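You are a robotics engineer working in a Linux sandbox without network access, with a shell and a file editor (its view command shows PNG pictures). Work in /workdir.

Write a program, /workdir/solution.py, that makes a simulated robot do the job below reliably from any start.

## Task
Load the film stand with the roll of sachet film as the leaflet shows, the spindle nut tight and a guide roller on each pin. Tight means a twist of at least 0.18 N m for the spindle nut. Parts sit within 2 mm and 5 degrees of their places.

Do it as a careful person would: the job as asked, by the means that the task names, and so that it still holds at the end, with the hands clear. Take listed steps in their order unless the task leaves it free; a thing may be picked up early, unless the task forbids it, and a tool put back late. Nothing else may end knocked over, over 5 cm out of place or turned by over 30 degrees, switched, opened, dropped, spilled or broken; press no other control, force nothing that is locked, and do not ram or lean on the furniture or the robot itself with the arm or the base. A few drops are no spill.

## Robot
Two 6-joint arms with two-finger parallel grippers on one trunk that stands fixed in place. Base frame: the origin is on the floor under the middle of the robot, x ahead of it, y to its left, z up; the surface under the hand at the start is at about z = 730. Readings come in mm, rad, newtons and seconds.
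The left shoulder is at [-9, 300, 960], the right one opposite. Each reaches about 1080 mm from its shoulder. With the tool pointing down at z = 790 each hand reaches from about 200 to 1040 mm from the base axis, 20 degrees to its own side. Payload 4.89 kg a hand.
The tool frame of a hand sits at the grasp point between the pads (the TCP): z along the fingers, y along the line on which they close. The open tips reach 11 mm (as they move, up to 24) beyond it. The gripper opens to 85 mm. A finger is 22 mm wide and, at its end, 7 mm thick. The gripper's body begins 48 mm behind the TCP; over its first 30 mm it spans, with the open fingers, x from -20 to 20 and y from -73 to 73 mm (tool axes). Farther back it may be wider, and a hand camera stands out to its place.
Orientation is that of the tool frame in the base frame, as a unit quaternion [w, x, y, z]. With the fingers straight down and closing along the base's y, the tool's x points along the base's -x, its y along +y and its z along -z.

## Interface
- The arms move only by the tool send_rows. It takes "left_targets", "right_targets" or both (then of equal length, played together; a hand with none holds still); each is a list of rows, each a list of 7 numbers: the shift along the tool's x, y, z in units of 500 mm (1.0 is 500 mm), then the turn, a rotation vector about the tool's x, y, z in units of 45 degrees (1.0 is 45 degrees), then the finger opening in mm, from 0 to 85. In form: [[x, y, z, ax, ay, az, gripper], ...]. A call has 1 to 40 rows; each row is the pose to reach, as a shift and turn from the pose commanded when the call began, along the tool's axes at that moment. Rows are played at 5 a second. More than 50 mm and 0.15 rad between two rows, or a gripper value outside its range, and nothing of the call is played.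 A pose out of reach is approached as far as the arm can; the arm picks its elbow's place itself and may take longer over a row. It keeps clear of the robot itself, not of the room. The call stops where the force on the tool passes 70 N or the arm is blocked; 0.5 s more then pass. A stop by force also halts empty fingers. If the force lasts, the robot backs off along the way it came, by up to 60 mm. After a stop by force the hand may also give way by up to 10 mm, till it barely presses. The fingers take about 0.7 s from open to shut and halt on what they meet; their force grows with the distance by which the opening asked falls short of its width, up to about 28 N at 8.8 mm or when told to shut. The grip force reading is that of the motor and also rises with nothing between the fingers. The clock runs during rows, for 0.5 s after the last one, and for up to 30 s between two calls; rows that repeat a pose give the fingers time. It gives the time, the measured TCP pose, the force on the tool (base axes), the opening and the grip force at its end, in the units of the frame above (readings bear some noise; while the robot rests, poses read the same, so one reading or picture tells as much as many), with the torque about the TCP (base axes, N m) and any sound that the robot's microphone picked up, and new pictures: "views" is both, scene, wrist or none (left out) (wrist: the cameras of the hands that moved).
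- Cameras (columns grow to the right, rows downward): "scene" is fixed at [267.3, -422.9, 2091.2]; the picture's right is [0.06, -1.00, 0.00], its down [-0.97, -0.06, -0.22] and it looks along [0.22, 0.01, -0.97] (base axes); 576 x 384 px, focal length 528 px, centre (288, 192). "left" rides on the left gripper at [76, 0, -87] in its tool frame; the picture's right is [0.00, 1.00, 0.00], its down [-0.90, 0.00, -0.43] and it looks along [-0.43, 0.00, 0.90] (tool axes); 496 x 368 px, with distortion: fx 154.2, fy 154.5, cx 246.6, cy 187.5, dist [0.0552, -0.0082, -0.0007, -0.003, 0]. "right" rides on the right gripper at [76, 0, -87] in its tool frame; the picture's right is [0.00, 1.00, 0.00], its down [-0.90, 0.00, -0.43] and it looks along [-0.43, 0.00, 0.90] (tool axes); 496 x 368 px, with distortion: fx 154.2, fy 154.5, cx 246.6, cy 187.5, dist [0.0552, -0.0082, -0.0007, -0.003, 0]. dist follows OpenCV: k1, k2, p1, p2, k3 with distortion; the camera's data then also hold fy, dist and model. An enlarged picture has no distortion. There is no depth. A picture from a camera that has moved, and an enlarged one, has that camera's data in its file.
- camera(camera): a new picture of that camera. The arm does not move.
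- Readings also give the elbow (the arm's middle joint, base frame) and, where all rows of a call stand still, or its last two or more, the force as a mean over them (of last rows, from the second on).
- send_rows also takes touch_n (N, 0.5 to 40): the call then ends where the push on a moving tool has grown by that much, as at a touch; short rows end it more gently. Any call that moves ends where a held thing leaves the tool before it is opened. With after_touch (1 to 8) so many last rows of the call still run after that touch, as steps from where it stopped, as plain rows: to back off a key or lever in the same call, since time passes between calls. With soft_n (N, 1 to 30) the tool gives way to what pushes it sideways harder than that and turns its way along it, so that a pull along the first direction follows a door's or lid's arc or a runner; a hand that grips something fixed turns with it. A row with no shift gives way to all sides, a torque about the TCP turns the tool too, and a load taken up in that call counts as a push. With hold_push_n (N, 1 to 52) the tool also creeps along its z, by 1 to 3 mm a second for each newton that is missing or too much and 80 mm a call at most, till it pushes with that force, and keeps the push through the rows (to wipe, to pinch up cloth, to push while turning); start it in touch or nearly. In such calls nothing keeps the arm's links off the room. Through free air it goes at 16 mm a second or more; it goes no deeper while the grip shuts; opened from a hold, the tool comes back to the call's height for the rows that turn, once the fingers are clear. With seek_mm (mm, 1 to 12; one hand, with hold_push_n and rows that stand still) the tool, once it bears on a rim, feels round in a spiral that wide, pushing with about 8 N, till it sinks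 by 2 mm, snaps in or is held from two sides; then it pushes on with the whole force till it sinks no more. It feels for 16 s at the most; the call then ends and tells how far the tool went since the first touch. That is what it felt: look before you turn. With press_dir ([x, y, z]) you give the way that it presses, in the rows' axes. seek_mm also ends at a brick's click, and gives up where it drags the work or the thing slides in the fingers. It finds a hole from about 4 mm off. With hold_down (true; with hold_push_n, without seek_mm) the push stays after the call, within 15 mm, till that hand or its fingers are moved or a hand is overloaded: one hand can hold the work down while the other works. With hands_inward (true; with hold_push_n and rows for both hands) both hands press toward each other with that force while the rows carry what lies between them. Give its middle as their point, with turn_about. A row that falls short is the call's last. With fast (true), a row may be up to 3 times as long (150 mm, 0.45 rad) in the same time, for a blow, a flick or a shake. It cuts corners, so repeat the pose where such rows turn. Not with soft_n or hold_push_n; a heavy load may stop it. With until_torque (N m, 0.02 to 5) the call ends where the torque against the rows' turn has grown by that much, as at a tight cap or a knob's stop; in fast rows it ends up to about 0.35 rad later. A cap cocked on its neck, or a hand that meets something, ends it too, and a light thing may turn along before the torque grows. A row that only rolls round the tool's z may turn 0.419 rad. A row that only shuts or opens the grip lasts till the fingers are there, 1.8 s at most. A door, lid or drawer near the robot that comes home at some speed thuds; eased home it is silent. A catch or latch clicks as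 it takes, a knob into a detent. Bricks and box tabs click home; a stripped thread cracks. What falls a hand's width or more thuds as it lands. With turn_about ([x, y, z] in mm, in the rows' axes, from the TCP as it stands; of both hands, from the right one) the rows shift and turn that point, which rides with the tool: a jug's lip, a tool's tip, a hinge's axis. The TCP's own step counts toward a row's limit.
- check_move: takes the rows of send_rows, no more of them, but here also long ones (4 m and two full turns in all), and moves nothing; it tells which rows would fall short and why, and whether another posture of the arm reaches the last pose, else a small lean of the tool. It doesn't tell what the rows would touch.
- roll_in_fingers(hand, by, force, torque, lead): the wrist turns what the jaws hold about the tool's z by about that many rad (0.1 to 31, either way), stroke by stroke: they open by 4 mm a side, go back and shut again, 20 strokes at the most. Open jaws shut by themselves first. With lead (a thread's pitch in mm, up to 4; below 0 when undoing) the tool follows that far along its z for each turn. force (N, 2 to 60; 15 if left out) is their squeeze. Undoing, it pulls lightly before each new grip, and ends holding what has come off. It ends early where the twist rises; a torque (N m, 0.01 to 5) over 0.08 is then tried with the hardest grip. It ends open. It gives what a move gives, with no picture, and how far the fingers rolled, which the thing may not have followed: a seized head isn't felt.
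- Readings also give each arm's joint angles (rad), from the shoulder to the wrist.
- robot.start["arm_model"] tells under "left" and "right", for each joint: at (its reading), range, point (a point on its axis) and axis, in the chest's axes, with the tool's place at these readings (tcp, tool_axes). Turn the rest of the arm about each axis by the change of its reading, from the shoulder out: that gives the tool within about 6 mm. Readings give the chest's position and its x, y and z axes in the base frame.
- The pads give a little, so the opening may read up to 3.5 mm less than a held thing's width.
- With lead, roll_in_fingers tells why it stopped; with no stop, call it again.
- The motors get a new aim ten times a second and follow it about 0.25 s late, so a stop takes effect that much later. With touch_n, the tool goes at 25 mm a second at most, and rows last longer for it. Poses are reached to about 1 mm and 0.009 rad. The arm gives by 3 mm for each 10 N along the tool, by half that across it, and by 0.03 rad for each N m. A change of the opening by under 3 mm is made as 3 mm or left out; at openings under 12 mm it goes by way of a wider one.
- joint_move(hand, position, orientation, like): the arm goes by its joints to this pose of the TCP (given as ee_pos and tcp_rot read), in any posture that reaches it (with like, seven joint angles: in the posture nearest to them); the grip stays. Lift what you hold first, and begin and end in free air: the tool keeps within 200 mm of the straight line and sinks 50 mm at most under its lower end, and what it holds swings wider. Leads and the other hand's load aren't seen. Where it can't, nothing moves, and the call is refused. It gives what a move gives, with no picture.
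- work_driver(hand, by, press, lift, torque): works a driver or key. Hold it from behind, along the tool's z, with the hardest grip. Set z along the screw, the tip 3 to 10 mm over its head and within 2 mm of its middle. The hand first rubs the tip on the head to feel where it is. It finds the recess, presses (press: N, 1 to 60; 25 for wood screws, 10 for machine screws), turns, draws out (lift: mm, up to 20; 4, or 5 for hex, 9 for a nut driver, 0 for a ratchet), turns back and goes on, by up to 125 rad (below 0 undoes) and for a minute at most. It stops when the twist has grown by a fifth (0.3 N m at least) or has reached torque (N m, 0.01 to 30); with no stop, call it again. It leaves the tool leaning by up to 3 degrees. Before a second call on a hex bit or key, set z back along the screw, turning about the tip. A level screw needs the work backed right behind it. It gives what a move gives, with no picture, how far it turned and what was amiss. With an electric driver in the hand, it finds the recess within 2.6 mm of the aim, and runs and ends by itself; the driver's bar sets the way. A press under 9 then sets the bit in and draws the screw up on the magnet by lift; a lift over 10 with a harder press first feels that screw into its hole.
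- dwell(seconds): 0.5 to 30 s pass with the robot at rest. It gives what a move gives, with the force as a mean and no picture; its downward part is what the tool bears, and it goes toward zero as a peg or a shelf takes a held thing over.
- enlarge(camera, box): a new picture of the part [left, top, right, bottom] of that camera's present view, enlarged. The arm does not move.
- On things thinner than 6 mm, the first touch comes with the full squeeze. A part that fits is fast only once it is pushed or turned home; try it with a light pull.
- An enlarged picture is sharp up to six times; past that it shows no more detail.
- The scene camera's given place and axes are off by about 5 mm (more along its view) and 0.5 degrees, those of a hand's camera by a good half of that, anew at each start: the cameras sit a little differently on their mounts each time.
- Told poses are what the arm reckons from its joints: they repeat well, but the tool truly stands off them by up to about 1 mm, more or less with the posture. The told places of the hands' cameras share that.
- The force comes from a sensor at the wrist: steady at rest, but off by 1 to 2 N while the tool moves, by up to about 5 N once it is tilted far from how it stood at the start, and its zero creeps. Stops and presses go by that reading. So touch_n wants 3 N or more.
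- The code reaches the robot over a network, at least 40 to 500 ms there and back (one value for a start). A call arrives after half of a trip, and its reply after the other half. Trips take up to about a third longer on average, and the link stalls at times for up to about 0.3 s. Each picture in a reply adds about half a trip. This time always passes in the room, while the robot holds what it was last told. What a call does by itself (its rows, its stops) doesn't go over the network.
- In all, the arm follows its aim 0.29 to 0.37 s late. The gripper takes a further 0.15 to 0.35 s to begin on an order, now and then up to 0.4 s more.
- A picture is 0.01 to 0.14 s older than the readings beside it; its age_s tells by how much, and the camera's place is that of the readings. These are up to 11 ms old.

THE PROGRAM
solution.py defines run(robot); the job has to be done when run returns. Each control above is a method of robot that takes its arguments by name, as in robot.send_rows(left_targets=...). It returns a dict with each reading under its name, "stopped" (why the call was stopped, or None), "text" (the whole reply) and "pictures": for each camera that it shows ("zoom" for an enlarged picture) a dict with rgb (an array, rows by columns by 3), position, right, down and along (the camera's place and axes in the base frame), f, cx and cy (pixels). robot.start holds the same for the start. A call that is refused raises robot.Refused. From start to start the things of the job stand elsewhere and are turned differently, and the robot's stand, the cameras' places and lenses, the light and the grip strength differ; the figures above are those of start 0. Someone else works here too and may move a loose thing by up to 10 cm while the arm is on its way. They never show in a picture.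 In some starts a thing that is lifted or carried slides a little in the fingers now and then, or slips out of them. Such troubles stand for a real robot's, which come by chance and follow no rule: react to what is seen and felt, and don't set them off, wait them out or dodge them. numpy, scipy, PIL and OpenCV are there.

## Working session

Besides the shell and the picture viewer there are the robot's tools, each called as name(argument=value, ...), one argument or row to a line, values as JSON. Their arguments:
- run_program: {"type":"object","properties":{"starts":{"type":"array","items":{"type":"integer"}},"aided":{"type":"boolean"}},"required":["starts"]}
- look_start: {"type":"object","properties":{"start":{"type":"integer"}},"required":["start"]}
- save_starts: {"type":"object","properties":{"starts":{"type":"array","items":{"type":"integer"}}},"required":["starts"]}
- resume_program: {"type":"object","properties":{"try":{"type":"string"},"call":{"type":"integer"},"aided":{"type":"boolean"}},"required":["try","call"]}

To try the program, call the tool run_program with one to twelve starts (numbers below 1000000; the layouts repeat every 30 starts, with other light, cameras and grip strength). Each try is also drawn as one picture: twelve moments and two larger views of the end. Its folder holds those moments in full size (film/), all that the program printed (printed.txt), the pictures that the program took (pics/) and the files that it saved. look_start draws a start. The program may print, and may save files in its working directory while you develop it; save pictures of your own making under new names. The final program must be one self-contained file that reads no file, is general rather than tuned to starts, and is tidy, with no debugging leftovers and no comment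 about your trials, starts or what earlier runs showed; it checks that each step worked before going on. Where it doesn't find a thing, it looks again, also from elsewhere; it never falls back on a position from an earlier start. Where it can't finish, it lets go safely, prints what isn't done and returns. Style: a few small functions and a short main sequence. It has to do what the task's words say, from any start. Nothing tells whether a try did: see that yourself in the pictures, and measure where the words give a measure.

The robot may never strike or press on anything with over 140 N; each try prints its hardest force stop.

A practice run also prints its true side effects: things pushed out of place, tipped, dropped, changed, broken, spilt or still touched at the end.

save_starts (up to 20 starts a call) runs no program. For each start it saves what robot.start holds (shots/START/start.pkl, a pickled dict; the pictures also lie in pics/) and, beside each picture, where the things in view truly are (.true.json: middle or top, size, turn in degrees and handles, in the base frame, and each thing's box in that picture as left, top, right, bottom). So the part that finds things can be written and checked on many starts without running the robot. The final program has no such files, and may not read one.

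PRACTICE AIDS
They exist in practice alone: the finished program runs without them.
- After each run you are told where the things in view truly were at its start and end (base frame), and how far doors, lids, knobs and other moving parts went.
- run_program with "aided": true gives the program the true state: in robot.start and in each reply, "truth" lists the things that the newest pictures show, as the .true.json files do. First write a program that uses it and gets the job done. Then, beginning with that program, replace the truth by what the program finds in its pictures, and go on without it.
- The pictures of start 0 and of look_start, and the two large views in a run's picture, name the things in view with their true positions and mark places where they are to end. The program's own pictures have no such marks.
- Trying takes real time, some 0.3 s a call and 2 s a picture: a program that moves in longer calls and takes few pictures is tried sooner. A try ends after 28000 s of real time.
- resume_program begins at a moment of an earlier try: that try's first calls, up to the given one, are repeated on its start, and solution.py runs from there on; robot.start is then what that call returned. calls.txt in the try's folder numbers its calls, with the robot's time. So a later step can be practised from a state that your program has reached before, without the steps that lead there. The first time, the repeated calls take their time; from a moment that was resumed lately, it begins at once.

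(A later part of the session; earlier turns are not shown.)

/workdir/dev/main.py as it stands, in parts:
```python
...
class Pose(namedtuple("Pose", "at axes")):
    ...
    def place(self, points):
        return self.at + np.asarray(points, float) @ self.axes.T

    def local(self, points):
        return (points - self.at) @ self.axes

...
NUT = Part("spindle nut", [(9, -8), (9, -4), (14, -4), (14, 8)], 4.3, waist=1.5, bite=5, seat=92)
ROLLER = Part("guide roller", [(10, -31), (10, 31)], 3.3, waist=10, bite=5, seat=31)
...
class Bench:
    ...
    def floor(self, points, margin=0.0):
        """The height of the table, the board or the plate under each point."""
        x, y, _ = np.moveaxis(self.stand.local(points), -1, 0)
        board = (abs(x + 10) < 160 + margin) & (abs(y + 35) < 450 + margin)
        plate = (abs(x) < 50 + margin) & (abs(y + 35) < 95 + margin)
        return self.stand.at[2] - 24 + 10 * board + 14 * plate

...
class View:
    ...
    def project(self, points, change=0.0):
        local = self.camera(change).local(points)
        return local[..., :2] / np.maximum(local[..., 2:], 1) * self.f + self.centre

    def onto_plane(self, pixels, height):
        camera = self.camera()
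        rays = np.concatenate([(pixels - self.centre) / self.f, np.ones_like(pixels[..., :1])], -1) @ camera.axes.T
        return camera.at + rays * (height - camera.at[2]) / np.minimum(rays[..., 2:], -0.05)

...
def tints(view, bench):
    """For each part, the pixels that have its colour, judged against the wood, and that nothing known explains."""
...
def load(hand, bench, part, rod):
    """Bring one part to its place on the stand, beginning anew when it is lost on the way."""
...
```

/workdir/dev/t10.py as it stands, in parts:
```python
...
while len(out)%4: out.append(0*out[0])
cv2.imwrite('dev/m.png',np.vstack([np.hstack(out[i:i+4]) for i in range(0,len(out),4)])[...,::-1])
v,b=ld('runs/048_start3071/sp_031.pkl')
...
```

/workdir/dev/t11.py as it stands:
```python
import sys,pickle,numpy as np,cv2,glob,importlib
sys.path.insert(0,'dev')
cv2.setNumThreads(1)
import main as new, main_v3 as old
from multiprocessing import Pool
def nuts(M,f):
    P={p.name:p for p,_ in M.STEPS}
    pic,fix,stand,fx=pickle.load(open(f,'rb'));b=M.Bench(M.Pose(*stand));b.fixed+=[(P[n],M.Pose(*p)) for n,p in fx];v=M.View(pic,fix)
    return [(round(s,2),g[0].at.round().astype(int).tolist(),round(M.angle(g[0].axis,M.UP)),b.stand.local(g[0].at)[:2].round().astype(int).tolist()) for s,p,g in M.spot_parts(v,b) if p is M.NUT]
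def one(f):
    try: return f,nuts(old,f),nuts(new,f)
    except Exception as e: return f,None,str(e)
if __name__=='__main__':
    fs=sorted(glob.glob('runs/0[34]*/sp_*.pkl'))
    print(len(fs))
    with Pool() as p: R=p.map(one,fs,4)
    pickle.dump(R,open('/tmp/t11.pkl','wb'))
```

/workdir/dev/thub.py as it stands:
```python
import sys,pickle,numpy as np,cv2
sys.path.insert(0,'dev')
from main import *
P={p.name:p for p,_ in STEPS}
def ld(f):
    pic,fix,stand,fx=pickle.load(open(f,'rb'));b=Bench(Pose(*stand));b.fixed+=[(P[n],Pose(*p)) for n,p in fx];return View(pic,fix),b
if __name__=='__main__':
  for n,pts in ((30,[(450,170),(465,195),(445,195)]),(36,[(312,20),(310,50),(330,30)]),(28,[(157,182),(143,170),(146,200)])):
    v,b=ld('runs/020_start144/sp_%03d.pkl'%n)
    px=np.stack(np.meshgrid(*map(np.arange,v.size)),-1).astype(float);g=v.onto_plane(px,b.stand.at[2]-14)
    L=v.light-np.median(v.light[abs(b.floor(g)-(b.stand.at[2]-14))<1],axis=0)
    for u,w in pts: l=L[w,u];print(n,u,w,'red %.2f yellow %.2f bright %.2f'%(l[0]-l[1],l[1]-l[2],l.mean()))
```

```bash
cd /workdir && python3 - <<'EOF'
import pickle,numpy as np
R=pickle.load(open('/tmp/t11.pkl','rb'))
n=0
for f,a,b in R:
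    if a is None: print(f,b);continue
    same=len(a)==len(b) and all(abs(x[0]-y[0])<.05 and x[2]==y[2] for x,y in zip(a,b))
    if not same: n+=1;print(f[5:],'|',' ; '.join('%.2f %s t%d'%(x[0],x[3],x[2]) for x in a),' ==> ',' ; '.join('%.2f %s t%d'%(x[0],x[3],x[2]) for x in b))
print(n)
print('remaining low-score:')
for f,a,b in R:
    for x in b:
        if x[0]<.85: print(f[5:],x)
EOF
```

```text
030_start200/sp_002.pkl |   ==>  0.75 [-92, 286] t0
030_start200/sp_014.pkl |   ==>  0.82 [-94, 278] t65
030_start201/sp_016.pkl | 0.88 [93, -6] t90  ==>  0.97 [-5, -260] t20 ; 0.89 [93, -7] t90
030_start201/sp_022.pkl |   ==>  0.88 [0, -262] t90
030_start201/sp_044.pkl | 0.84 [-153, 283] t90  ==>  
030_start203/sp_002.pkl | 0.91 [-115, 57] t90 ; 0.74 [-151, 383] t90  ==>  0.91 [-115, 57] t90
030_start203/sp_003.pkl | 0.71 [-154, 385] t90  ==>  
030_start203/sp_012.pkl | 1.03 [-9, -200] t0  ==>  1.03 [-9, -200] t0 ; 0.74 [-117, 67] t0
030_start203/sp_034.pkl | 1.03 [-9, -200] t0  ==>  1.03 [-9, -200] t0 ; 0.75 [-117, 67] t0
030_start203/sp_043.pkl | 1.02 [-9, -200] t0  ==>  1.02 [-9, -200] t0 ; 0.73 [-117, 67] t0
030_start203/sp_056.pkl | 0.87 [-153, 281] t90 ; 0.81 [132, 31] t90  ==>  0.81 [132, 31] t90
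030_start204/sp_001.pkl |   ==>  0.75 [-128, 102] t90
030_start204/sp_016.pkl |   ==>  0.72 [-128, 102] t90
030_start209/sp_002.pkl | 0.56 [-149, 286] t90  ==>  
030_start219/sp_041.pkl | 0.75 [-111, -289] t90  ==>  0.97 [-112, -284] t0
030_start219/sp_077.pkl | 0.62 [-158, 326] t65  ==>  
033_start144/sp_006.pkl |   ==>  0.95 [-130, 102] t0
033_start144/sp_026.pkl | 0.99 [-130, 102] t0 ; 0.60 [-63, 366] t90 ; 0.52 [-158, 296] t65  ==>  0.99 [-130, 102] t0 ; 0.60 [-63, 366] t90
034_start251/sp_017.pkl | 0.98 [-121, -45] t0 ; 0.79 [-154, 281] t90 ; 0.77 [-14, 339] t90  ==>  0.98 [-121, -45] t0 ; 0.77 [-14, 339] t90
034_start254/sp_011.pkl | 0.83 [-169, 285] t90  ==>  0.83 [-171, 283] t65
034_start267/sp_002.pkl | 0.68 [-154, 290] t90  ==>  
034_start271/sp_002.pkl | 0.63 [-150, 378] t90 ; 0.56 [-150, 297] t90  ==>  
034_start271/sp_003.pkl | 0.65 [-154, 383] t90 ; 0.61 [-155, 294] t90  ==>  
034_start272/sp_002.pkl | 1.02 [-91, 52] t0  ==>  1.02 [-91, 52] t0 ; 0.54 [-132, 277] t90
034_start272/sp_033.pkl | 1.02 [-90, 53] t0  ==>  1.02 [-90, 53] t0 ; 0.90 [-133, 277] t90
040_start201/sp_016.pkl | 0.88 [93, -6] t90 ; 0.85 [-2, -265] t90  ==>  0.98 [-5, -260] t20 ; 0.88 [93, -6] t90
040_start201/sp_024.pkl | 0.95 [-3, -262] t0 ; 0.84 [95, -5] t90  ==>  0.98 [-4, -261] t20 ; 0.83 [93, -4] t90
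040_start201/sp_032.pkl |   ==>  0.85 [1, -263] t90
040_start201/sp_053.pkl | 0.87 [-153, 282] t90  ==>  
040_start228/sp_051.pkl | 0.60 [-155, 390] t90  ==>  
040_start265/sp_035.pkl | 0.97 [126, -36] t0  ==>  0.96 [126, -36] t20
040_start94/sp_002.pkl |   ==>  0.72 [-98, 251] t65
040_start94/sp_009.pkl |   ==>  0.85 [-101, 256] t65
040_start94/sp_024.pkl |   ==>  0.71 [-99, 251] t90
040_start94/sp_052.pkl |   ==>  0.73 [-99, 251] t0
043_start149/sp_003.pkl | 0.60 [-65, 169] t90  ==>  0.79 [-68, 169] t90
044_start137/sp_011.pkl | 0.99 [-79, -300] t0  ==>  0.97 [-79, -300] t20
048_start3071/sp_017.pkl | 1.00 [-120, -45] t0 ; 0.79 [-154, 280] t90 ; 0.67 [-13, 337] t90  ==>  1.00 [-120, -45] t0 ; 0.67 [-13, 337] t90
048_start3071/sp_031.pkl | 0.62 [-116, -46] t90  ==>  0.98 [-120, -44] t0
048_start3071/sp_039.pkl | 0.62 [-116, -48] t90  ==>  0.97 [-120, -45] t0
048_start3071/sp_052.pkl | 0.70 [-117, -45] t90  ==>  0.95 [-120, -45] t0
048_start3071/sp_054.pkl | 0.79 [-119, -47] t90  ==>  1.01 [-120, -45] t0
048_start3071/sp_058.pkl | 1.00 [-120, -44] t0 ; 0.81 [-77, 179] t90 ; 0.63 [-158, 292] t65  ==>  1.00 [-120, -44] t0 ; 0.81 [-77, 179] t90
048_start3071/sp_060.pkl | 0.73 [-154, 385] t90 ; 0.65 [-154, 289] t90  ==>  
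048_start3071/sp_065.pkl | 0.66 [-116, -46] t90  ==>  0.96 [-120, -44] t0
048_start3071/sp_082.pkl | 0.77 [-120, -45] t65  ==>  0.99 [-120, -45] t0
46
remaining low-score:
030_start200/sp_002.pkl (np.float64(0.75), [543, -90, 747], 0, [-92, 286])
030_start200/sp_014.pkl (np.float64(0.82), [541, -97, 754], 65, [-94, 278])
030_start200/sp_055.pkl (np.float64(0.64), [747, -374, 754], 65, [112, 2])
030_start203/sp_012.pkl (np.float64(0.74), [517, -258, 748], 0, [-117, 67])
030_start203/sp_034.pkl (np.float64(0.75), [517, -258, 748], 0, [-117, 67])
030_start203/sp_043.pkl (np.float64(0.73), [517, -258, 748], 0, [-117, 67])
030_start203/sp_056.pkl (np.float64(0.81), [767, -294, 754], 90, [132, 31])
030_start204/sp_001.pkl (np.float64(0.75), [557, -274, 753], 90, [-128, 102])
030_start204/sp_016.pkl (np.float64(0.72), [557, -273, 753], 90, [-128, 102])
030_start208/sp_001.pkl (np.float64(0.79), [496, -294, 744], 65, [-189, 81])
030_start208/sp_002.pkl (np.float64(0.82), [497, -287, 744], 65, [-188, 88])
030_start208/sp_017.pkl (np.float64(0.78), [805, -356, 753], 90, [121, 19])
030_start209/sp_001.pkl (np.float64(0.66), [777, -190, 753], 90, [143, 184])
030_start209/sp_021.pkl (np.float64(0.64), [778, -190, 753], 90, [144, 184])
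030_start209/sp_030.pkl (np.float64(0.67), [776, -191, 753], 90, [142, 183])
030_start209/sp_047.pkl (np.float64(0.58), [766, -198, 753], 90, [132, 176])
030_start209/sp_059.pkl (np.float64(0.5), [767, -191, 753], 90, [133, 183])
030_start209/sp_065.pkl (np.float64(0.69), [775, -192, 753], 90, [141, 182])
030_start213/sp_009.pkl (np.float64(0.68), [762, -327, 753], 90, [127, 47])
030_start213/sp_024.pkl (np.float64(0.77), [476, -439, 753], 90, [-159, -64])
030_start213/sp_024.pkl (np.float64(0.6), [763, -327, 753], 90, [129, 47])
030_start218/sp_034.pkl (np.float64(0.84), [491, -597, 753], 65, [-143, -222])
030_start219/sp_001.pkl (np.float64(0.84), [455, -230, 750], 65, [-180, 145])
030_start219/sp_011.pkl (np.float64(0.84), [455, -230, 750], 65, [-180, 146])
030_start219/sp_034.pkl (np.float64(0.81), [455, -230, 750], 65, [-180, 146])
030_start219/sp_056.pkl (np.float64(0.83), [455, -230, 750], 65, [-180, 146])
030_start228/sp_049.pkl (np.float64(0.83), [747, -242, 751], 42, [114, 132])
030_start232/sp_045.pkl (np.float64(0.83), [559, -220, 754], 90, [-75, 105])
033_start144/sp_026.pkl (np.float64(0.6), [622, -9, 754], 90, [-63, 366])
034_start248/sp_035.pkl (np.float64(0.5), [494, -615, 754], 65, [-141, -241])
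034_start251/sp_001.pkl (np.float64(0.8), [762, -466, 754], 90, [-123, -41])
034_start251/sp_017.pkl (np.float64(0.77), [870, -86, 754], 90, [-14, 339])
034_start254/sp_001.pkl (np.float64(0.79), [745, -237, 753], 90, [110, 88])
034_start254/sp_002.pkl (np.float64(0.68), [749, -240, 753], 90, [114, 85])
034_start254/sp_011.pkl (np.float64(0.83), [464, -42, 754], 65, [-171, 283])
034_start254/sp_022.pkl (np.float64(0.78), [746, -237, 753], 90, [111, 88])
034_start254/sp_037.pkl (np.float64(0.78), [745, -236, 753], 90, [110, 89])
034_start254/sp_038.pkl (np.float64(0.7), [747, -240, 753], 90, [112, 85])
034_start254/sp_073.pkl (np.float64(0.76), [747, -236, 753], 90, [112, 89])
034_start254/sp_074.pkl (np.float64(0.72), [748, -238, 753], 90, [113, 87])
034_start262/sp_045.pkl (np.float64(0.84), [561, -221, 753], 90, [-74, 104])
034_start266/sp_002.pkl (np.float64(0.79), [819, -427, 754], 65, [135, -52])
034_start266/sp_032.pkl (np.float64(0.81), [819, -431, 754], 90, [135, -56])
034_start270/sp_001.pkl (np.float64(0.78), [745, -275, 754], 90, [110, 99])
034_start270/sp_002.pkl (np.float64(0.66), [748, -282, 754], 90, [113, 92])
034_start270/sp_003.pkl (np.float64(0.58), [719, -496, 755], 140, [83, -122])
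034_start270/sp_019.pkl (np.float64(0.8), [745, -276, 754], 90, [110, 98])
034_start270/sp_028.pkl (np.float64(0.77), [727, -509, 752], 42, [91, -134])
034_start272/sp_001.pkl (np.float64(0.67), [539, -374, 753], 90, [-95, 50])
034_start272/sp_002.pkl (np.float64(0.54), [503, -148, 753], 90, [-132, 277])
040_start201/sp_024.pkl (np.float64(0.83), [728, -379, 753], 90, [93, -4])
040_start254/sp_001.pkl (np.float64(0.8), [746, -236, 753], 90, [111, 89])
040_start254/sp_002.pkl (np.float64(0.73), [747, -238, 753], 90, [112, 87])
040_start254/sp_016.pkl (np.float64(0.78), [745, -236, 753], 90, [111, 89])
040_start254/sp_017.pkl (np.float64(0.73), [747, -238, 753], 90, [112, 87])
040_start94/sp_002.pkl (np.float64(0.72), [537, -174, 754], 65, [-98, 251])
040_start94/sp_024.pkl (np.float64(0.71), [536, -175, 754], 90, [-99, 251])
040_start94/sp_052.pkl (np.float64(0.73), [537, -175, 748], 0, [-99, 251])
043_start149/sp_002.pkl (np.float64(0.63), [769, -197, 753], 90, [134, 178])
043_start149/sp_003.pkl (np.float64(0.79), [567, -207, 753], 90, [-68, 169])
048_start3071/sp_017.pkl (np.float64(0.67), [870, -88, 753], 90, [-13, 337])
048_start3071/sp_058.pkl (np.float64(0.81), [807, -246, 753], 90, [-77, 179])
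048_start3071/sp_074.pkl (np.float64(0.66), [868, -82, 753], 90, [-16, 343])
048_start3071/sp_074.pkl (np.float64(0.62), [762, -461, 754], 65, [-123, -36])
```

```bash
cd /workdir && cat > dev/t12.py <<'EOF'
import sys,pickle,numpy as np,cv2
sys.path.insert(0,'dev')
from main import *
from thub import ld,P
T=[]
for a in sys.argv[1:]:
    f,xy=a.split(':');v,b=ld('runs/'+f);x,y=map(float,xy.split(','))
    im=(255*(v.rgb/255.)**.7).astype(np.uint8)[...,::-1].copy();m=tints(v,b)
    u,w=v.project(b.stand.place([x,y,-5])).round().astype(int);u=np.clip(u,45,v.size[0]-45);w=np.clip(w,45,v.size[1]-45)
    im2=im.copy();im2[m[NUT]>0]=(255,0,255);im2[m[ROLLER]>0]=(0,0,255)
    t=cv2.resize(np.hstack([i[w-45:w+45,u-45:u+45] for i in (im,im2)]),None,fx=2,fy=2)
    cv2.putText(t,f[:-4],(2,12),0,.4,(255,0,0));T.append(t)
while len(T)%4:T.append(0*T[0])
cv2.imwrite('dev/m.png',np.vstack([np.hstack(T[i:i+4]) for i in range(0,len(T),4)]))
EOF
python3 dev/t12.py 030_start200/sp_002.pkl:-92,286 030_start200/sp_014.pkl:-92,286 030_start201/sp_016.pkl:-5,-260 030_start201/sp_022.pkl:0,-262 030_start203/sp_012.pkl:-117,67 030_start204/sp_001.pkl:-128,102 034_start272/sp_033.pkl:-133,277 040_start94/sp_009.pkl:-99,251 040_start94/sp_052.pkl:-99,251 044_start137/sp_011.pkl:-79,-300 030_start209/sp_001.pkl:143,184 034_start254/sp_001.pkl:110,88 034_start251/sp_001.pkl:-123,-41 034_start266/sp_002.pkl:135,-52 030_start219/sp_001.pkl:-180,145 048_start3071/sp_074.pkl:-123,-36
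```

```text
(no output)
```

View /workdir/dev/m.png

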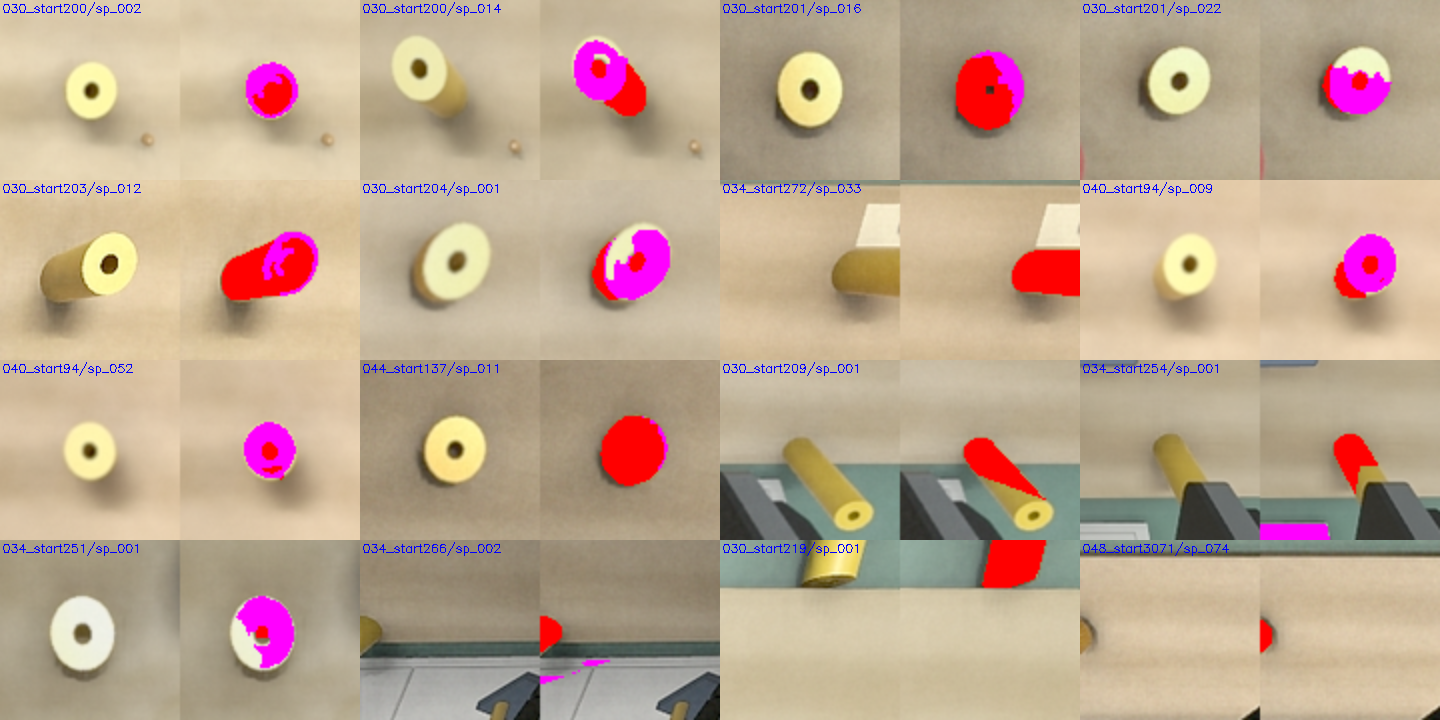

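```bash
cd /workdir && cat > dev/t13.py <<'EOF'
import sys,pickle,numpy as np,cv2
sys.path.insert(0,'dev')
from main import *
from thub import ld,P
for a in sys.argv[1:]:
    f,xy=a.split(':');v,b=ld('runs/'+f);x,y,z=map(float,xy.split(','))
    px=np.stack(np.meshgrid(*map(np.arange,v.size)),-1).astype(float);g=v.onto_plane(px,b.stand.at[2]-14)
    on=abs(b.floor(g)-(b.stand.at[2]-14))<1
    L=v.light-np.median(v.light[on],axis=0)
    F=np.dstack([L[...,0]-L[...,1],L[...,1]-L[...,2],L.mean(2)])
    for r in (7.5,24):
        A=np.radians(np.arange(0,360,10));u,w=v.project(b.stand.place(np.c_[x+r*np.cos(A),y+r*np.sin(A),z+0*A])).round().astype(int).T
        q=np.percentile(F[w,u],[10,50,90],axis=0).T
        print(f[4:-4],r,' '.join('%s %5.2f %5.2f %5.2f |'%(n,*k) for n,k in zip(('red','yel','bri'),q)))
EOF
python3 dev/t13.py 030_start201/sp_022.pkl:-3,-261,2 030_start204/sp_001.pkl:-130,102,2 034_start251/sp_001.pkl:-121,-45,2 030_start200/sp_002.pkl:-92,284,48 040_start94/sp_052.pkl:-99,251,48 033_start144/sp_006.pkl:-130,102,2 030_start219/sp_041.pkl:-112,-284,2 034_start272/sp_001.pkl:-91,52,2
```

```text
start201/sp_022 7.5 red -0.14 -0.13 -0.12 | yel  0.07  0.15  0.19 | bri  0.52  0.54  0.56 |
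start201/sp_022 24 red -0.03 -0.02  0.01 | yel -0.04 -0.02  0.00 | bri -0.09  0.07  0.14 |
start204/sp_001 7.5 red -0.11 -0.11 -0.11 | yel  0.09  0.13  0.15 | bri  0.41  0.42  0.43 |
start204/sp_001 24 red -0.02 -0.02  0.00 | yel -0.06 -0.04 -0.01 | bri -0.06  0.14  0.19 |
start251/sp_001 7.5 red -0.10 -0.10 -0.10 | yel -0.18 -0.14 -0.08 | bri  0.60  0.63  0.64 |
start251/sp_001 24 red -0.02  0.00  0.02 | yel -0.05 -0.01  0.01 | bri -0.06 -0.01  0.10 |
start200/sp_002 7.5 red -0.09 -0.09 -0.08 | yel  0.23  0.25  0.27 | bri  0.29  0.31  0.31 |
start200/sp_002 24 red -0.01 -0.00  0.01 | yel -0.05 -0.03 -0.00 | bri -0.00  0.13  0.21 |
start94/sp_052 7.5 red -0.10 -0.09 -0.07 | yel  0.13  0.21  0.25 | bri  0.21  0.24  0.26 |
start94/sp_052 24 red -0.01  0.00  0.01 | yel -0.04 -0.01  0.02 | bri -0.14  0.02  0.07 |
start144/sp_006 7.5 red -0.10 -0.10 -0.09 | yel  0.12  0.19  0.21 | bri  0.38  0.39  0.41 |
start144/sp_006 24 red -0.02 -0.02 -0.00 | yel -0.06 -0.04 -0.01 | bri -0.05  0.11  0.17 |
start219/sp_041 7.5 red -0.11 -0.11 -0.09 | yel  0.15  0.30  0.39 | bri  0.35  0.40  0.45 |
start219/sp_041 24 red -0.37 -0.01  0.00 | yel -0.09 -0.01  0.01 | bri -0.58 -0.10  0.00 |
start272/sp_001 7.5 red -0.16 -0.16 -0.16 | yel -0.21 -0.14 -0.06 | bri  0.54  0.56  0.59 |
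start272/sp_001 24 red -0.02 -0.01 -0.01 | yel -0.07 -0.04 -0.02 | bri  0.10  0.22  0.30 |
```

```bash
cd /workdir && cat > /tmp/e.py <<'EOF'
import sys;sys.path.insert(0,'dev');from ed import Ed; rep=Ed()
rep('''    brass = (yellow > 0.25) & (yellow > 1.8 * red)
    grey = (red > -0.22) & (red < -0.06) & (yellow < 0.05) & (red + yellow > -0.48)
    dark = (abs(red) < 0.2) & (abs(yellow) < 0.3) & (bright < -1.05)
    glare = grey & (yellow < -0.1) & (bright > 0.1) | (red < 0) & (yellow > 0.1) & (bright > 0.1)
    depth, across, _ = np.moveaxis(bench.stand.local(ground), -1, 0)
    label = (abs(depth + 152) < 14) & (abs(across - 340) < 72)
''','''    depth, across, _ = np.moveaxis(bench.stand.local(ground), -1, 0)
    label = (abs(depth + 152) < 14) & (abs(across - 340) < 72)
    pale = (red > -0.22) & (red < -0.06) & (red + yellow > -0.48)
    grey, glare = pale & (yellow < 0.05), pale & (bright > 0.1) & ~label
    brass = (yellow > 0.25) & (yellow > 1.8 * red) | glare
    dark = (abs(red) < 0.2) & (abs(yellow) < 0.3) & (bright < -1.05)
''')
rep('''             NUT: brass | glare & ~label,
''','''             NUT: brass,
''')
EOF
python3 /tmp/e.py
sed -i 's/for s,p,g in M.spot_parts(v,b) if p is M.NUT\]/+(p.name.split()[1],) for s,p,g in M.spot_parts(v,b)]/' dev/t11.py
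grep -n "return \[" dev/t11.py
export OMP_NUM_THREADS=1 OPENBLAS_NUM_THREADS=1; time timeout 570 python3 dev/t11.py
cat > dev/t11s.py <<'EOF'
import pickle,numpy as np
R=pickle.load(open('/tmp/t11.pkl','rb'))
n=0
def m(x,b): return any(y[4]==x[4] and abs(x[0]-y[0])<.06 and abs(x[2]-y[2])<25 and np.hypot(*np.subtract(x[3],y[3]))<6 for y in b)
for f,a,b in R:
    if a is None: print(f,b);continue
    A=[x for x in a if not m(x,b)];B=[x for x in b if not m(x,a)]
    if A or B: n+=1;print(f[5:-4],'|',' ; '.join('%s %.2f %s t%d'%(x[4],x[0],x[3],x[2]) for x in A),' ==> ',' ; '.join('%s %.2f %s t%d'%(x[4],x[0],x[3],x[2]) for x in B))
print(n)
EOF
python3 dev/t11s.py
```

```text
9:    return [(round(s,2),g[0].at.round().astype(int).tolist(),round(M.angle(g[0].axis,M.UP)),b.stand.local(g[0].at)[:2].round().astype(int).tolist()) +(p.name.split()[1],) for s,p,g in M.spot_parts(v,b)]
466
030_start200/sp_001 | roller 1.00 [113, 8] t0  ==>  
030_start200/sp_002 | roller 0.99 [112, 5] t0  ==>  roller 0.93 [-92, 283] t0 ; roller 0.57 [125, -1] t20
030_start200/sp_014 |   ==>  roller 0.95 [-93, 283] t0
030_start200/sp_061 | roller 0.99 [113, 7] t0  ==>  
030_start201/sp_016 | roller 0.92 [0, -262] t0  ==>  nut 0.98 [-4, -260] t0
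030_start201/sp_022 |   ==>  nut 1.00 [-5, -260] t0
030_start201/sp_044 | nut 0.84 [-153, 283] t90  ==>  
030_start203/sp_001 | roller 0.97 [137, 32] t0 ; roller 0.79 [-114, 55] t0  ==>  roller 0.97 [-115, 57] t0
030_start203/sp_002 | roller 0.80 [151, 14] t90 ; nut 0.74 [-151, 383] t90  ==>  roller 0.66 [143, 15] t42
030_start203/sp_003 | nut 0.71 [-154, 385] t90  ==>  
030_start203/sp_012 | roller 0.96 [137, 32] t0 ; roller 0.76 [-114, 55] t0  ==>  roller 0.97 [-115, 57] t0
030_start203/sp_013 | roller 0.78 [150, 15] t90  ==>  roller 0.65 [142, 14] t42
030_start203/sp_034 | roller 0.96 [137, 32] t0 ; roller 0.75 [-113, 55] t0  ==>  roller 0.96 [-115, 57] t0
030_start203/sp_043 | roller 0.97 [137, 32] t0 ; roller 0.74 [-114, 55] t0  ==>  roller 0.95 [-115, 57] t0
030_start203/sp_044 | roller 0.99 [137, 33] t0  ==>  
030_start203/sp_056 | nut 0.87 [-153, 281] t90  ==>  
030_start204/sp_001 |   ==>  nut 0.99 [-131, 101] t0
030_start204/sp_002 |   ==>  roller 0.76 [165, -29] t42
030_start204/sp_016 |   ==>  nut 0.98 [-130, 102] t0
030_start204/sp_018 |   ==>  roller 0.74 [164, -31] t42
030_start208/sp_001 | roller 0.97 [126, 20] t0  ==>  
030_start208/sp_002 | roller 0.97 [125, 19] t0  ==>  roller 0.70 [136, 5] t42
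030_start209/sp_002 | roller 0.91 [140, 180] t0 ; nut 0.56 [-149, 286] t90  ==>  roller 0.77 [163, -26] t42 ; roller 0.54 [155, 165] t65
030_start209/sp_031 | roller 0.91 [139, 180] t0  ==>  roller 0.76 [164, -25] t42 ; roller 0.53 [155, 163] t65
030_start209/sp_032 |   ==>  roller 0.71 [161, -59] t42 ; roller 0.64 [164, -226] t42
030_start209/sp_066 | roller 0.90 [139, 180] t0  ==>  roller 0.76 [163, -26] t42 ; roller 0.56 [148, 167] t42
030_start213/sp_001 | roller 0.97 [127, 51] t0  ==>  nut 1.00 [-155, -68] t0
030_start213/sp_002 | nut 0.85 [-153, -74] t90 ; roller 0.82 [123, 48] t0  ==>  nut 0.99 [-155, -68] t0 ; roller 0.60 [130, 61] t20
030_start213/sp_008 | roller 0.97 [126, 50] t0  ==>  nut 1.00 [-155, -68] t0
030_start213/sp_009 |   ==>  roller 0.52 [165, 140] t42
030_start213/sp_024 | nut 0.77 [-159, -64] t90  ==>  nut 1.04 [-155, -68] t0
030_start213/sp_050 | roller 0.95 [127, 50] t0  ==>  
030_start218/sp_026 |   ==>  roller 0.82 [-95, 6] t42
030_start218/sp_043 |   ==>  nut 1.02 [-141, -231] t0
030_start219/sp_041 | nut 0.75 [-111, -289] t90  ==>  nut 1.02 [-112, -283] t0
030_start219/sp_077 | nut 0.62 [-158, 326] t65  ==>  
030_start228/sp_030 |   ==>  roller 0.75 [162, 110] t42
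030_start228/sp_050 |   ==>  roller 0.77 [163, -21] t42
030_start228/sp_058 | roller 0.63 [119, 141] t65  ==>  roller 0.76 [164, -28] t42
030_start228/sp_066 |   ==>  roller 0.77 [163, -23] t42
030_start235/sp_049 |   ==>  roller 0.75 [164, -39] t42
033_start144/sp_006 |   ==>  nut 1.01 [-131, 101] t0
033_start144/sp_010 |   ==>  roller 0.74 [164, -30] t42 ; roller 0.66 [164, -243] t42
033_start144/sp_026 | nut 0.52 [-158, 296] t65  ==>  
034_start248/sp_035 | nut 0.50 [-141, -241] t65  ==>  nut 1.00 [-141, -231] t0
034_start251/sp_001 | nut 0.80 [-123, -41] t90  ==>  nut 0.98 [-122, -45] t0
034_start251/sp_002 | roll 0.53 [157, 159] t42  ==>  
034_start251/sp_003 |   ==>  roller 0.85 [-146, 20] t42
034_start251/sp_017 | nut 0.79 [-154, 281] t90  ==>  
034_start254/sp_011 | nut 0.83 [-169, 285] t90  ==>  
034_start260/sp_001 | roller 0.97 [113, 8] t0  ==>  
034_start260/sp_002 | roller 0.98 [114, 6] t0  ==>  roller 0.80 [121, 0] t20
034_start260/sp_050 | roller 0.98 [113, 7] t0  ==>  
034_start265/sp_022 |   ==>  roller 0.53 [162, -83] t42
034_start265/sp_049 | roller 0.86 [-76, 263] t0  ==>  roller 0.93 [-77, 263] t0
034_start266/sp_002 |   ==>  roller 0.70 [165, 157] t42
034_start266/sp_018 | roller 0.98 [139, -56] t0  ==>  
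034_start266/sp_024 | nut 0.98 [-121, -125] t0  ==>  roller 0.70 [-164, -41] t0 ; roller 0.66 [-120, 0] t90 ; roller 0.61 [-124, -104] t65
034_start267/sp_002 | nut 0.68 [-154, 290] t90  ==>  
034_start267/sp_009 | roll 0.52 [156, 157] t42  ==>  
034_start270/sp_054 | roller 0.99 [111, 97] t0  ==>  
034_start271/sp_001 | roller 0.97 [125, 3] t0  ==>  nut 0.51 [-117, 0] t90
034_start271/sp_002 | roller 0.99 [125, 2] t0 ; roller 0.78 [-126, 174] t0 ; nut 0.63 [-150, 378] t90 ; nut 0.56 [-150, 297] t90  ==>  roller 0.91 [128, 0] t0 ; roller 0.86 [-126, 174] t0
034_start271/sp_003 | nut 0.65 [-154, 383] t90 ; nut 0.61 [-155, 294] t90  ==>  
034_start271/sp_017 | roller 0.97 [125, 3] t0  ==>  
034_start271/sp_018 | roller 0.99 [125, 2] t0 ; roller 0.82 [-126, 174] t0  ==>  roller 0.96 [-127, 173] t0 ; roller 0.92 [128, 1] t0
034_start271/sp_019 |   ==>  roller 0.66 [164, -226] t42
034_start271/sp_026 | roller 0.99 [125, 3] t0  ==>  
034_start271/sp_027 | roller 0.99 [125, 2] t0 ; roller 0.80 [-126, 174] t0  ==>  roller 0.95 [-127, 173] t0 ; roller 0.83 [129, 1] t0
034_start271/sp_028 |   ==>  roller 0.65 [164, -227] t42
034_start272/sp_001 | nut 0.67 [-95, 50] t90  ==>  nut 0.97 [-90, 55] t0
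034_start272/sp_033 | roller 0.85 [-133, 273] t0  ==>  nut 0.90 [-133, 277] t90
040_start201/sp_016 | roller 0.85 [0, -263] t0 ; nut 0.85 [-2, -265] t90  ==>  nut 0.98 [-5, -260] t20
040_start201/sp_032 |   ==>  nut 1.01 [-5, -260] t0
040_start201/sp_041 |   ==>  roller 0.66 [163, -16] t42
040_start201/sp_053 | nut 0.87 [-153, 282] t90  ==>  
040_start228/sp_030 |   ==>  roller 0.75 [162, 114] t42
040_start228/sp_050 |   ==>  roller 0.77 [162, -21] t42
040_start228/sp_051 | nut 0.60 [-155, 390] t90  ==>  
040_start265/sp_022 |   ==>  roller 0.52 [161, -82] t42
040_start94/sp_001 | roller 0.98 [123, -66] t0  ==>  
040_start94/sp_002 |   ==>  roller 0.98 [-98, 253] t0
040_start94/sp_009 | roll 0.52 [160, 134] t65  ==>  roller 0.96 [-98, 253] t0
040_start94/sp_023 | roller 0.99 [124, -66] t0  ==>  
040_start94/sp_024 |   ==>  roller 0.98 [-98, 253] t0
040_start94/sp_025 | roller 0.91 [123, -64] t0  ==>  roller 0.58 [137, -56] t42
040_start94/sp_052 |   ==>  roller 0.95 [-98, 253] t0
040_start94/sp_053 |   ==>  roller 0.75 [164, -28] t42
043_start149/sp_003 | roll 0.52 [155, 104] t42  ==>  
044_start137/sp_010 | roll 0.55 [156, 156] t42  ==>  
044_start137/sp_011 |   ==>  roller 0.74 [164, -33] t42
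048_start3071/sp_003 |   ==>  roller 0.76 [-145, 21] t42
048_start3071/sp_017 | nut 0.79 [-154, 280] t90  ==>  
048_start3071/sp_031 | nut 0.62 [-116, -46] t90  ==>  nut 0.89 [-121, -44] t0 ; roller 0.88 [-125, -45] t0
048_start3071/sp_039 | nut 0.62 [-116, -48] t90  ==>  nut 0.97 [-120, -45] t0
048_start3071/sp_041 | roll 0.51 [155, 157] t42  ==>  
048_start3071/sp_042 |   ==>  roller 0.66 [163, -227] t42
048_start3071/sp_049 |   ==>  roller 0.63 [159, -232] t42
048_start3071/sp_052 | nut 0.70 [-117, -45] t90  ==>  nut 0.95 [-120, -44] t0
048_start3071/sp_054 | nut 0.79 [-119, -47] t90  ==>  nut 1.01 [-120, -45] t0
048_start3071/sp_058 | nut 0.63 [-158, 292] t65  ==>  
048_start3071/sp_060 | nut 0.73 [-154, 385] t90 ; nut 0.65 [-154, 289] t90  ==>  
048_start3071/sp_065 | nut 0.66 [-116, -46] t90  ==>  nut 0.98 [-120, -44] t0
048_start3071/sp_070 | roll 0.53 [157, 158] t42  ==>  
048_start3071/sp_071 |   ==>  roller 0.65 [164, -227] t42
048_start3071/sp_079 |   ==>  roller 0.64 [158, -231] t42
048_start3071/sp_082 | nut 0.77 [-120, -45] t65  ==>  nut 0.98 [-121, -45] t0
107
real	5m28.973s
user	10m39.745s
sys	0m4.854s
```

```bash
cd /workdir && python3 dev/showtint.py runs/034_start266/sp_024.pkl:nut runs/034_start251/sp_003.pkl:nut runs/030_start218/sp_026.pkl:nut runs/034_start272/sp_033.pkl:nut runs/048_start3071/sp_031.pkl:nut runs/040_start94/sp_001.pkl:nut | cut -c1-300; python3 -c "
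import cv2;i=cv2.imread('/workdir/dev/m.png');cv2.imwrite('/workdir/dev/m.png',cv2.resize(i,None,fx=.7,fy=.7,interpolation=cv2.INTER_AREA))"
```

```text
runs/034_start266/sp_024.pkl:nut [(np.float64(0.11), np.float64(0.18), [658.0, -525.0, 754.0], 90), (np.float64(0.24), np.float64(0.38), [612.0, -523.0, 754.0], 90), (np.float64(3.38), np.float64(0.21), [614.0, -412.0, 748.0], 0), (np.float64(0.98), np.float64(0.49), [565.0, -382.0, 748.0], 0), (np.
runs/034_start251/sp_003.pkl:nut [(np.float64(1.32), np.float64(0.59), [885.0, -72.0, 748.0], 0), (np.float64(1.04), np.float64(0.77), [815.0, -251.0, 748.0], 0), (np.float64(1.0), np.float64(0.68), [738.0, -422.0, 748.0], 0)]
runs/030_start218/sp_026.pkl:nut [(np.float64(1.09), np.float64(0.54), [810.0, -456.0, 743.0], 65), (np.float64(1.26), np.float64(0.72), [817.0, -267.0, 737.0], 0), (np.float64(1.47), np.float64(0.58), [759.0, -162.0, 747.0], 0), (np.float64(1.17), np.float64(0.66), [571.0, -4.0, 747.0], 0), (np.flo
runs/034_start272/sp_033.pkl:nut [(np.float64(0.6), np.float64(0.26), [822.0, -336.0, 737.0], 0), (np.float64(0.19), np.float64(0.58), [821.0, -460.0, 737.0], 0), (np.float64(0.31), np.float64(0.43), [821.0, -502.0, 737.0], 0), (np.float64(1.62), np.float64(0.49), [652.0, -107.0, 747.0], 0), (np.flo
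runs/048_start3071/sp_031.pkl:nut [(np.float64(1.51), np.float64(0.52), [816.0, -226.0, 747.0], 0), (np.float64(0.8), np.float64(0.89), [764.0, -469.0, 747.0], 0)]
runs/040_start94/sp_001.pkl:nut [(np.float64(0.25), np.float64(0.41), [800.0, -588.0, 744.0], 65), (np.float64(5.53), np.float64(0.14), [807.0, -435.0, 738.0], 0), (np.float64(4.8), np.float64(0.26), [523.0, -457.0, 748.0], 0)]
```

View /workdir/dev/m.png

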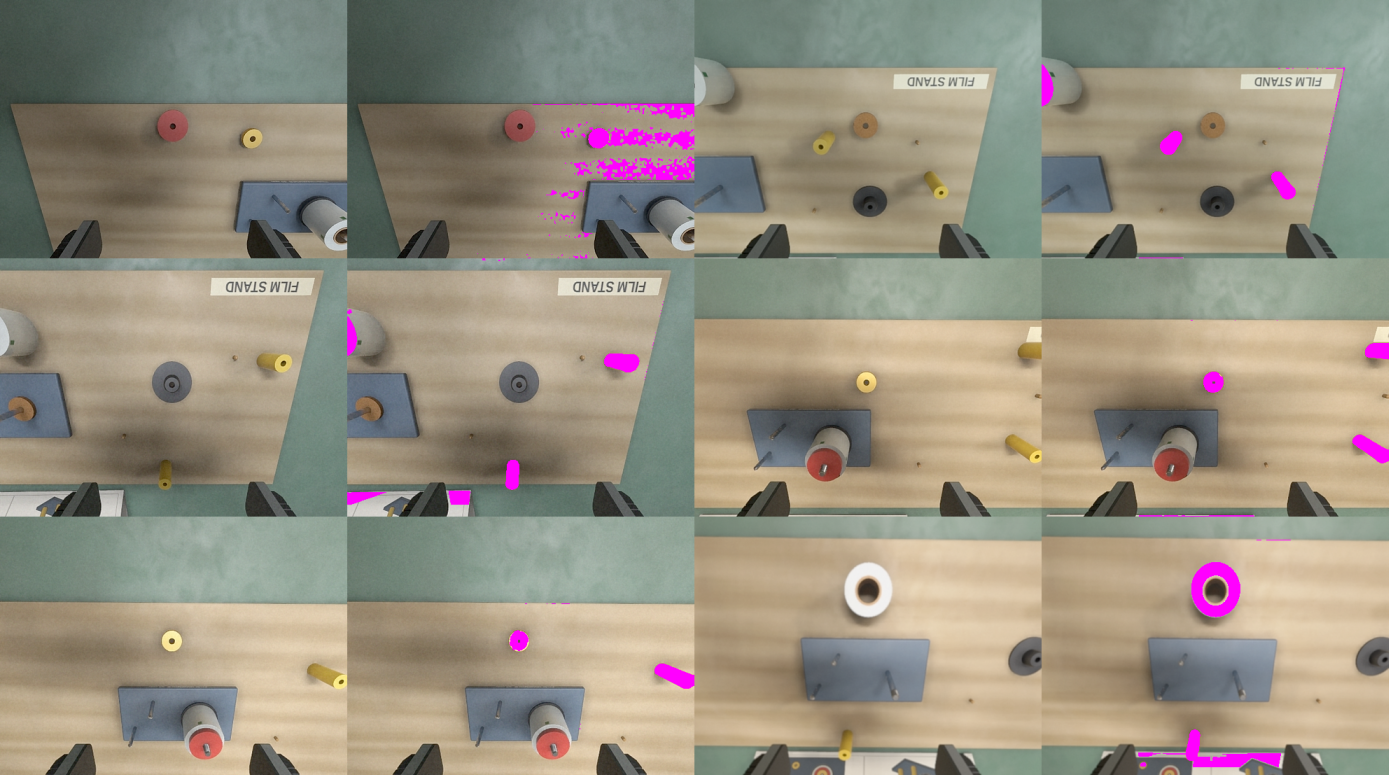

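```bash
cd /workdir && cat > /tmp/e.py <<'EOF'
import sys;sys.path.insert(0,'dev');from ed import Ed; rep=Ed()
rep('''    label = (abs(depth + 152) < 14) & (abs(across - 340) < 72)
    pale = (red > -0.22) & (red < -0.06) & (red + yellow > -0.48)
    grey, glare = pale & (yellow < 0.05), pale & (bright > 0.1) & ~label
    brass = (yellow > 0.25) & (yellow > 1.8 * red) | glare
''','''    paper = (abs(depth + 152) < 14) & (abs(across - 340) < 72) | (depth > 160)    # the board's label, the leaflet
    glint = (cv2.morphologyEx(bright, cv2.MORPH_TOPHAT, np.ones((41, 41))) > 0.16) & (bright > 0.1) & (red < -0.05)
    brass = (yellow > 0.25) & (yellow > 1.8 * red) | glint & ~paper
    grey = (red > -0.22) & (red < -0.06) & (yellow < 0.05) & (red + yellow > -0.48)
''')
EOF
python3 /tmp/e.py
python3 dev/showtint.py runs/034_start266/sp_024.pkl:nut runs/034_start251/sp_001.pkl:nut runs/030_start200/sp_002.pkl:nut runs/034_start272/sp_001.pkl:nut runs/048_start3071/sp_031.pkl:nut runs/040_start94/sp_001.pkl:nut | sed 's/np.float64//g' | cut -c1-300; python3 -c "
import cv2;i=cv2.imread('/workdir/dev/m.png');cv2.imwrite('/workdir/dev/m.png',cv2.resize(i,None,fx=.7,fy=.7,interpolation=cv2.INTER_AREA))"
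```

```text
runs/034_start266/sp_024.pkl:nut [((0.15), (0.49), [804.0, -562.0, 754.0], 90), ((0.23), (0.6), [800.0, -590.0, 754.0], 65), ((0.5), (0.81), [795.0, -499.0, 754.0], 65), ((0.75), (0.63), [698.0, -548.0, 754.0], 65), ((0.64), (0.75), [655.0, -538.0, 754.0], 65), ((1.67), (0.6), [611.0, -514.0, 748.0]
runs/034_start251/sp_001.pkl:nut [((0.11), (0.18), [1076.0, -593.0, 744.0], 65), ((1.01), (0.69), [808.0, -235.0, 748.0], 0), ((0.93), (1.02), [764.0, -470.0, 748.0], 0), ((3.71), (0.32), [724.0, -387.0, 748.0], 0)]
runs/030_start200/sp_002.pkl:nut [((1.73), (0.46), [762.0, -391.0, 747.0], 0), ((0.62), (0.72), [543.0, -91.0, 753.0], 90)]
runs/034_start272/sp_001.pkl:nut [((0.89), (0.97), [545.0, -370.0, 747.0], 0), ((4.66), (0.26), [517.0, -434.0, 747.0], 0)]
runs/048_start3071/sp_031.pkl:nut [((1.51), (0.52), [816.0, -226.0, 747.0], 0), ((0.85), (0.93), [765.0, -469.0, 747.0], 0)]
runs/040_start94/sp_001.pkl:nut [((1.46), (0.56), [775.0, -495.0, 748.0], 0), ((4.78), (0.26), [523.0, -457.0, 748.0], 0)]
```

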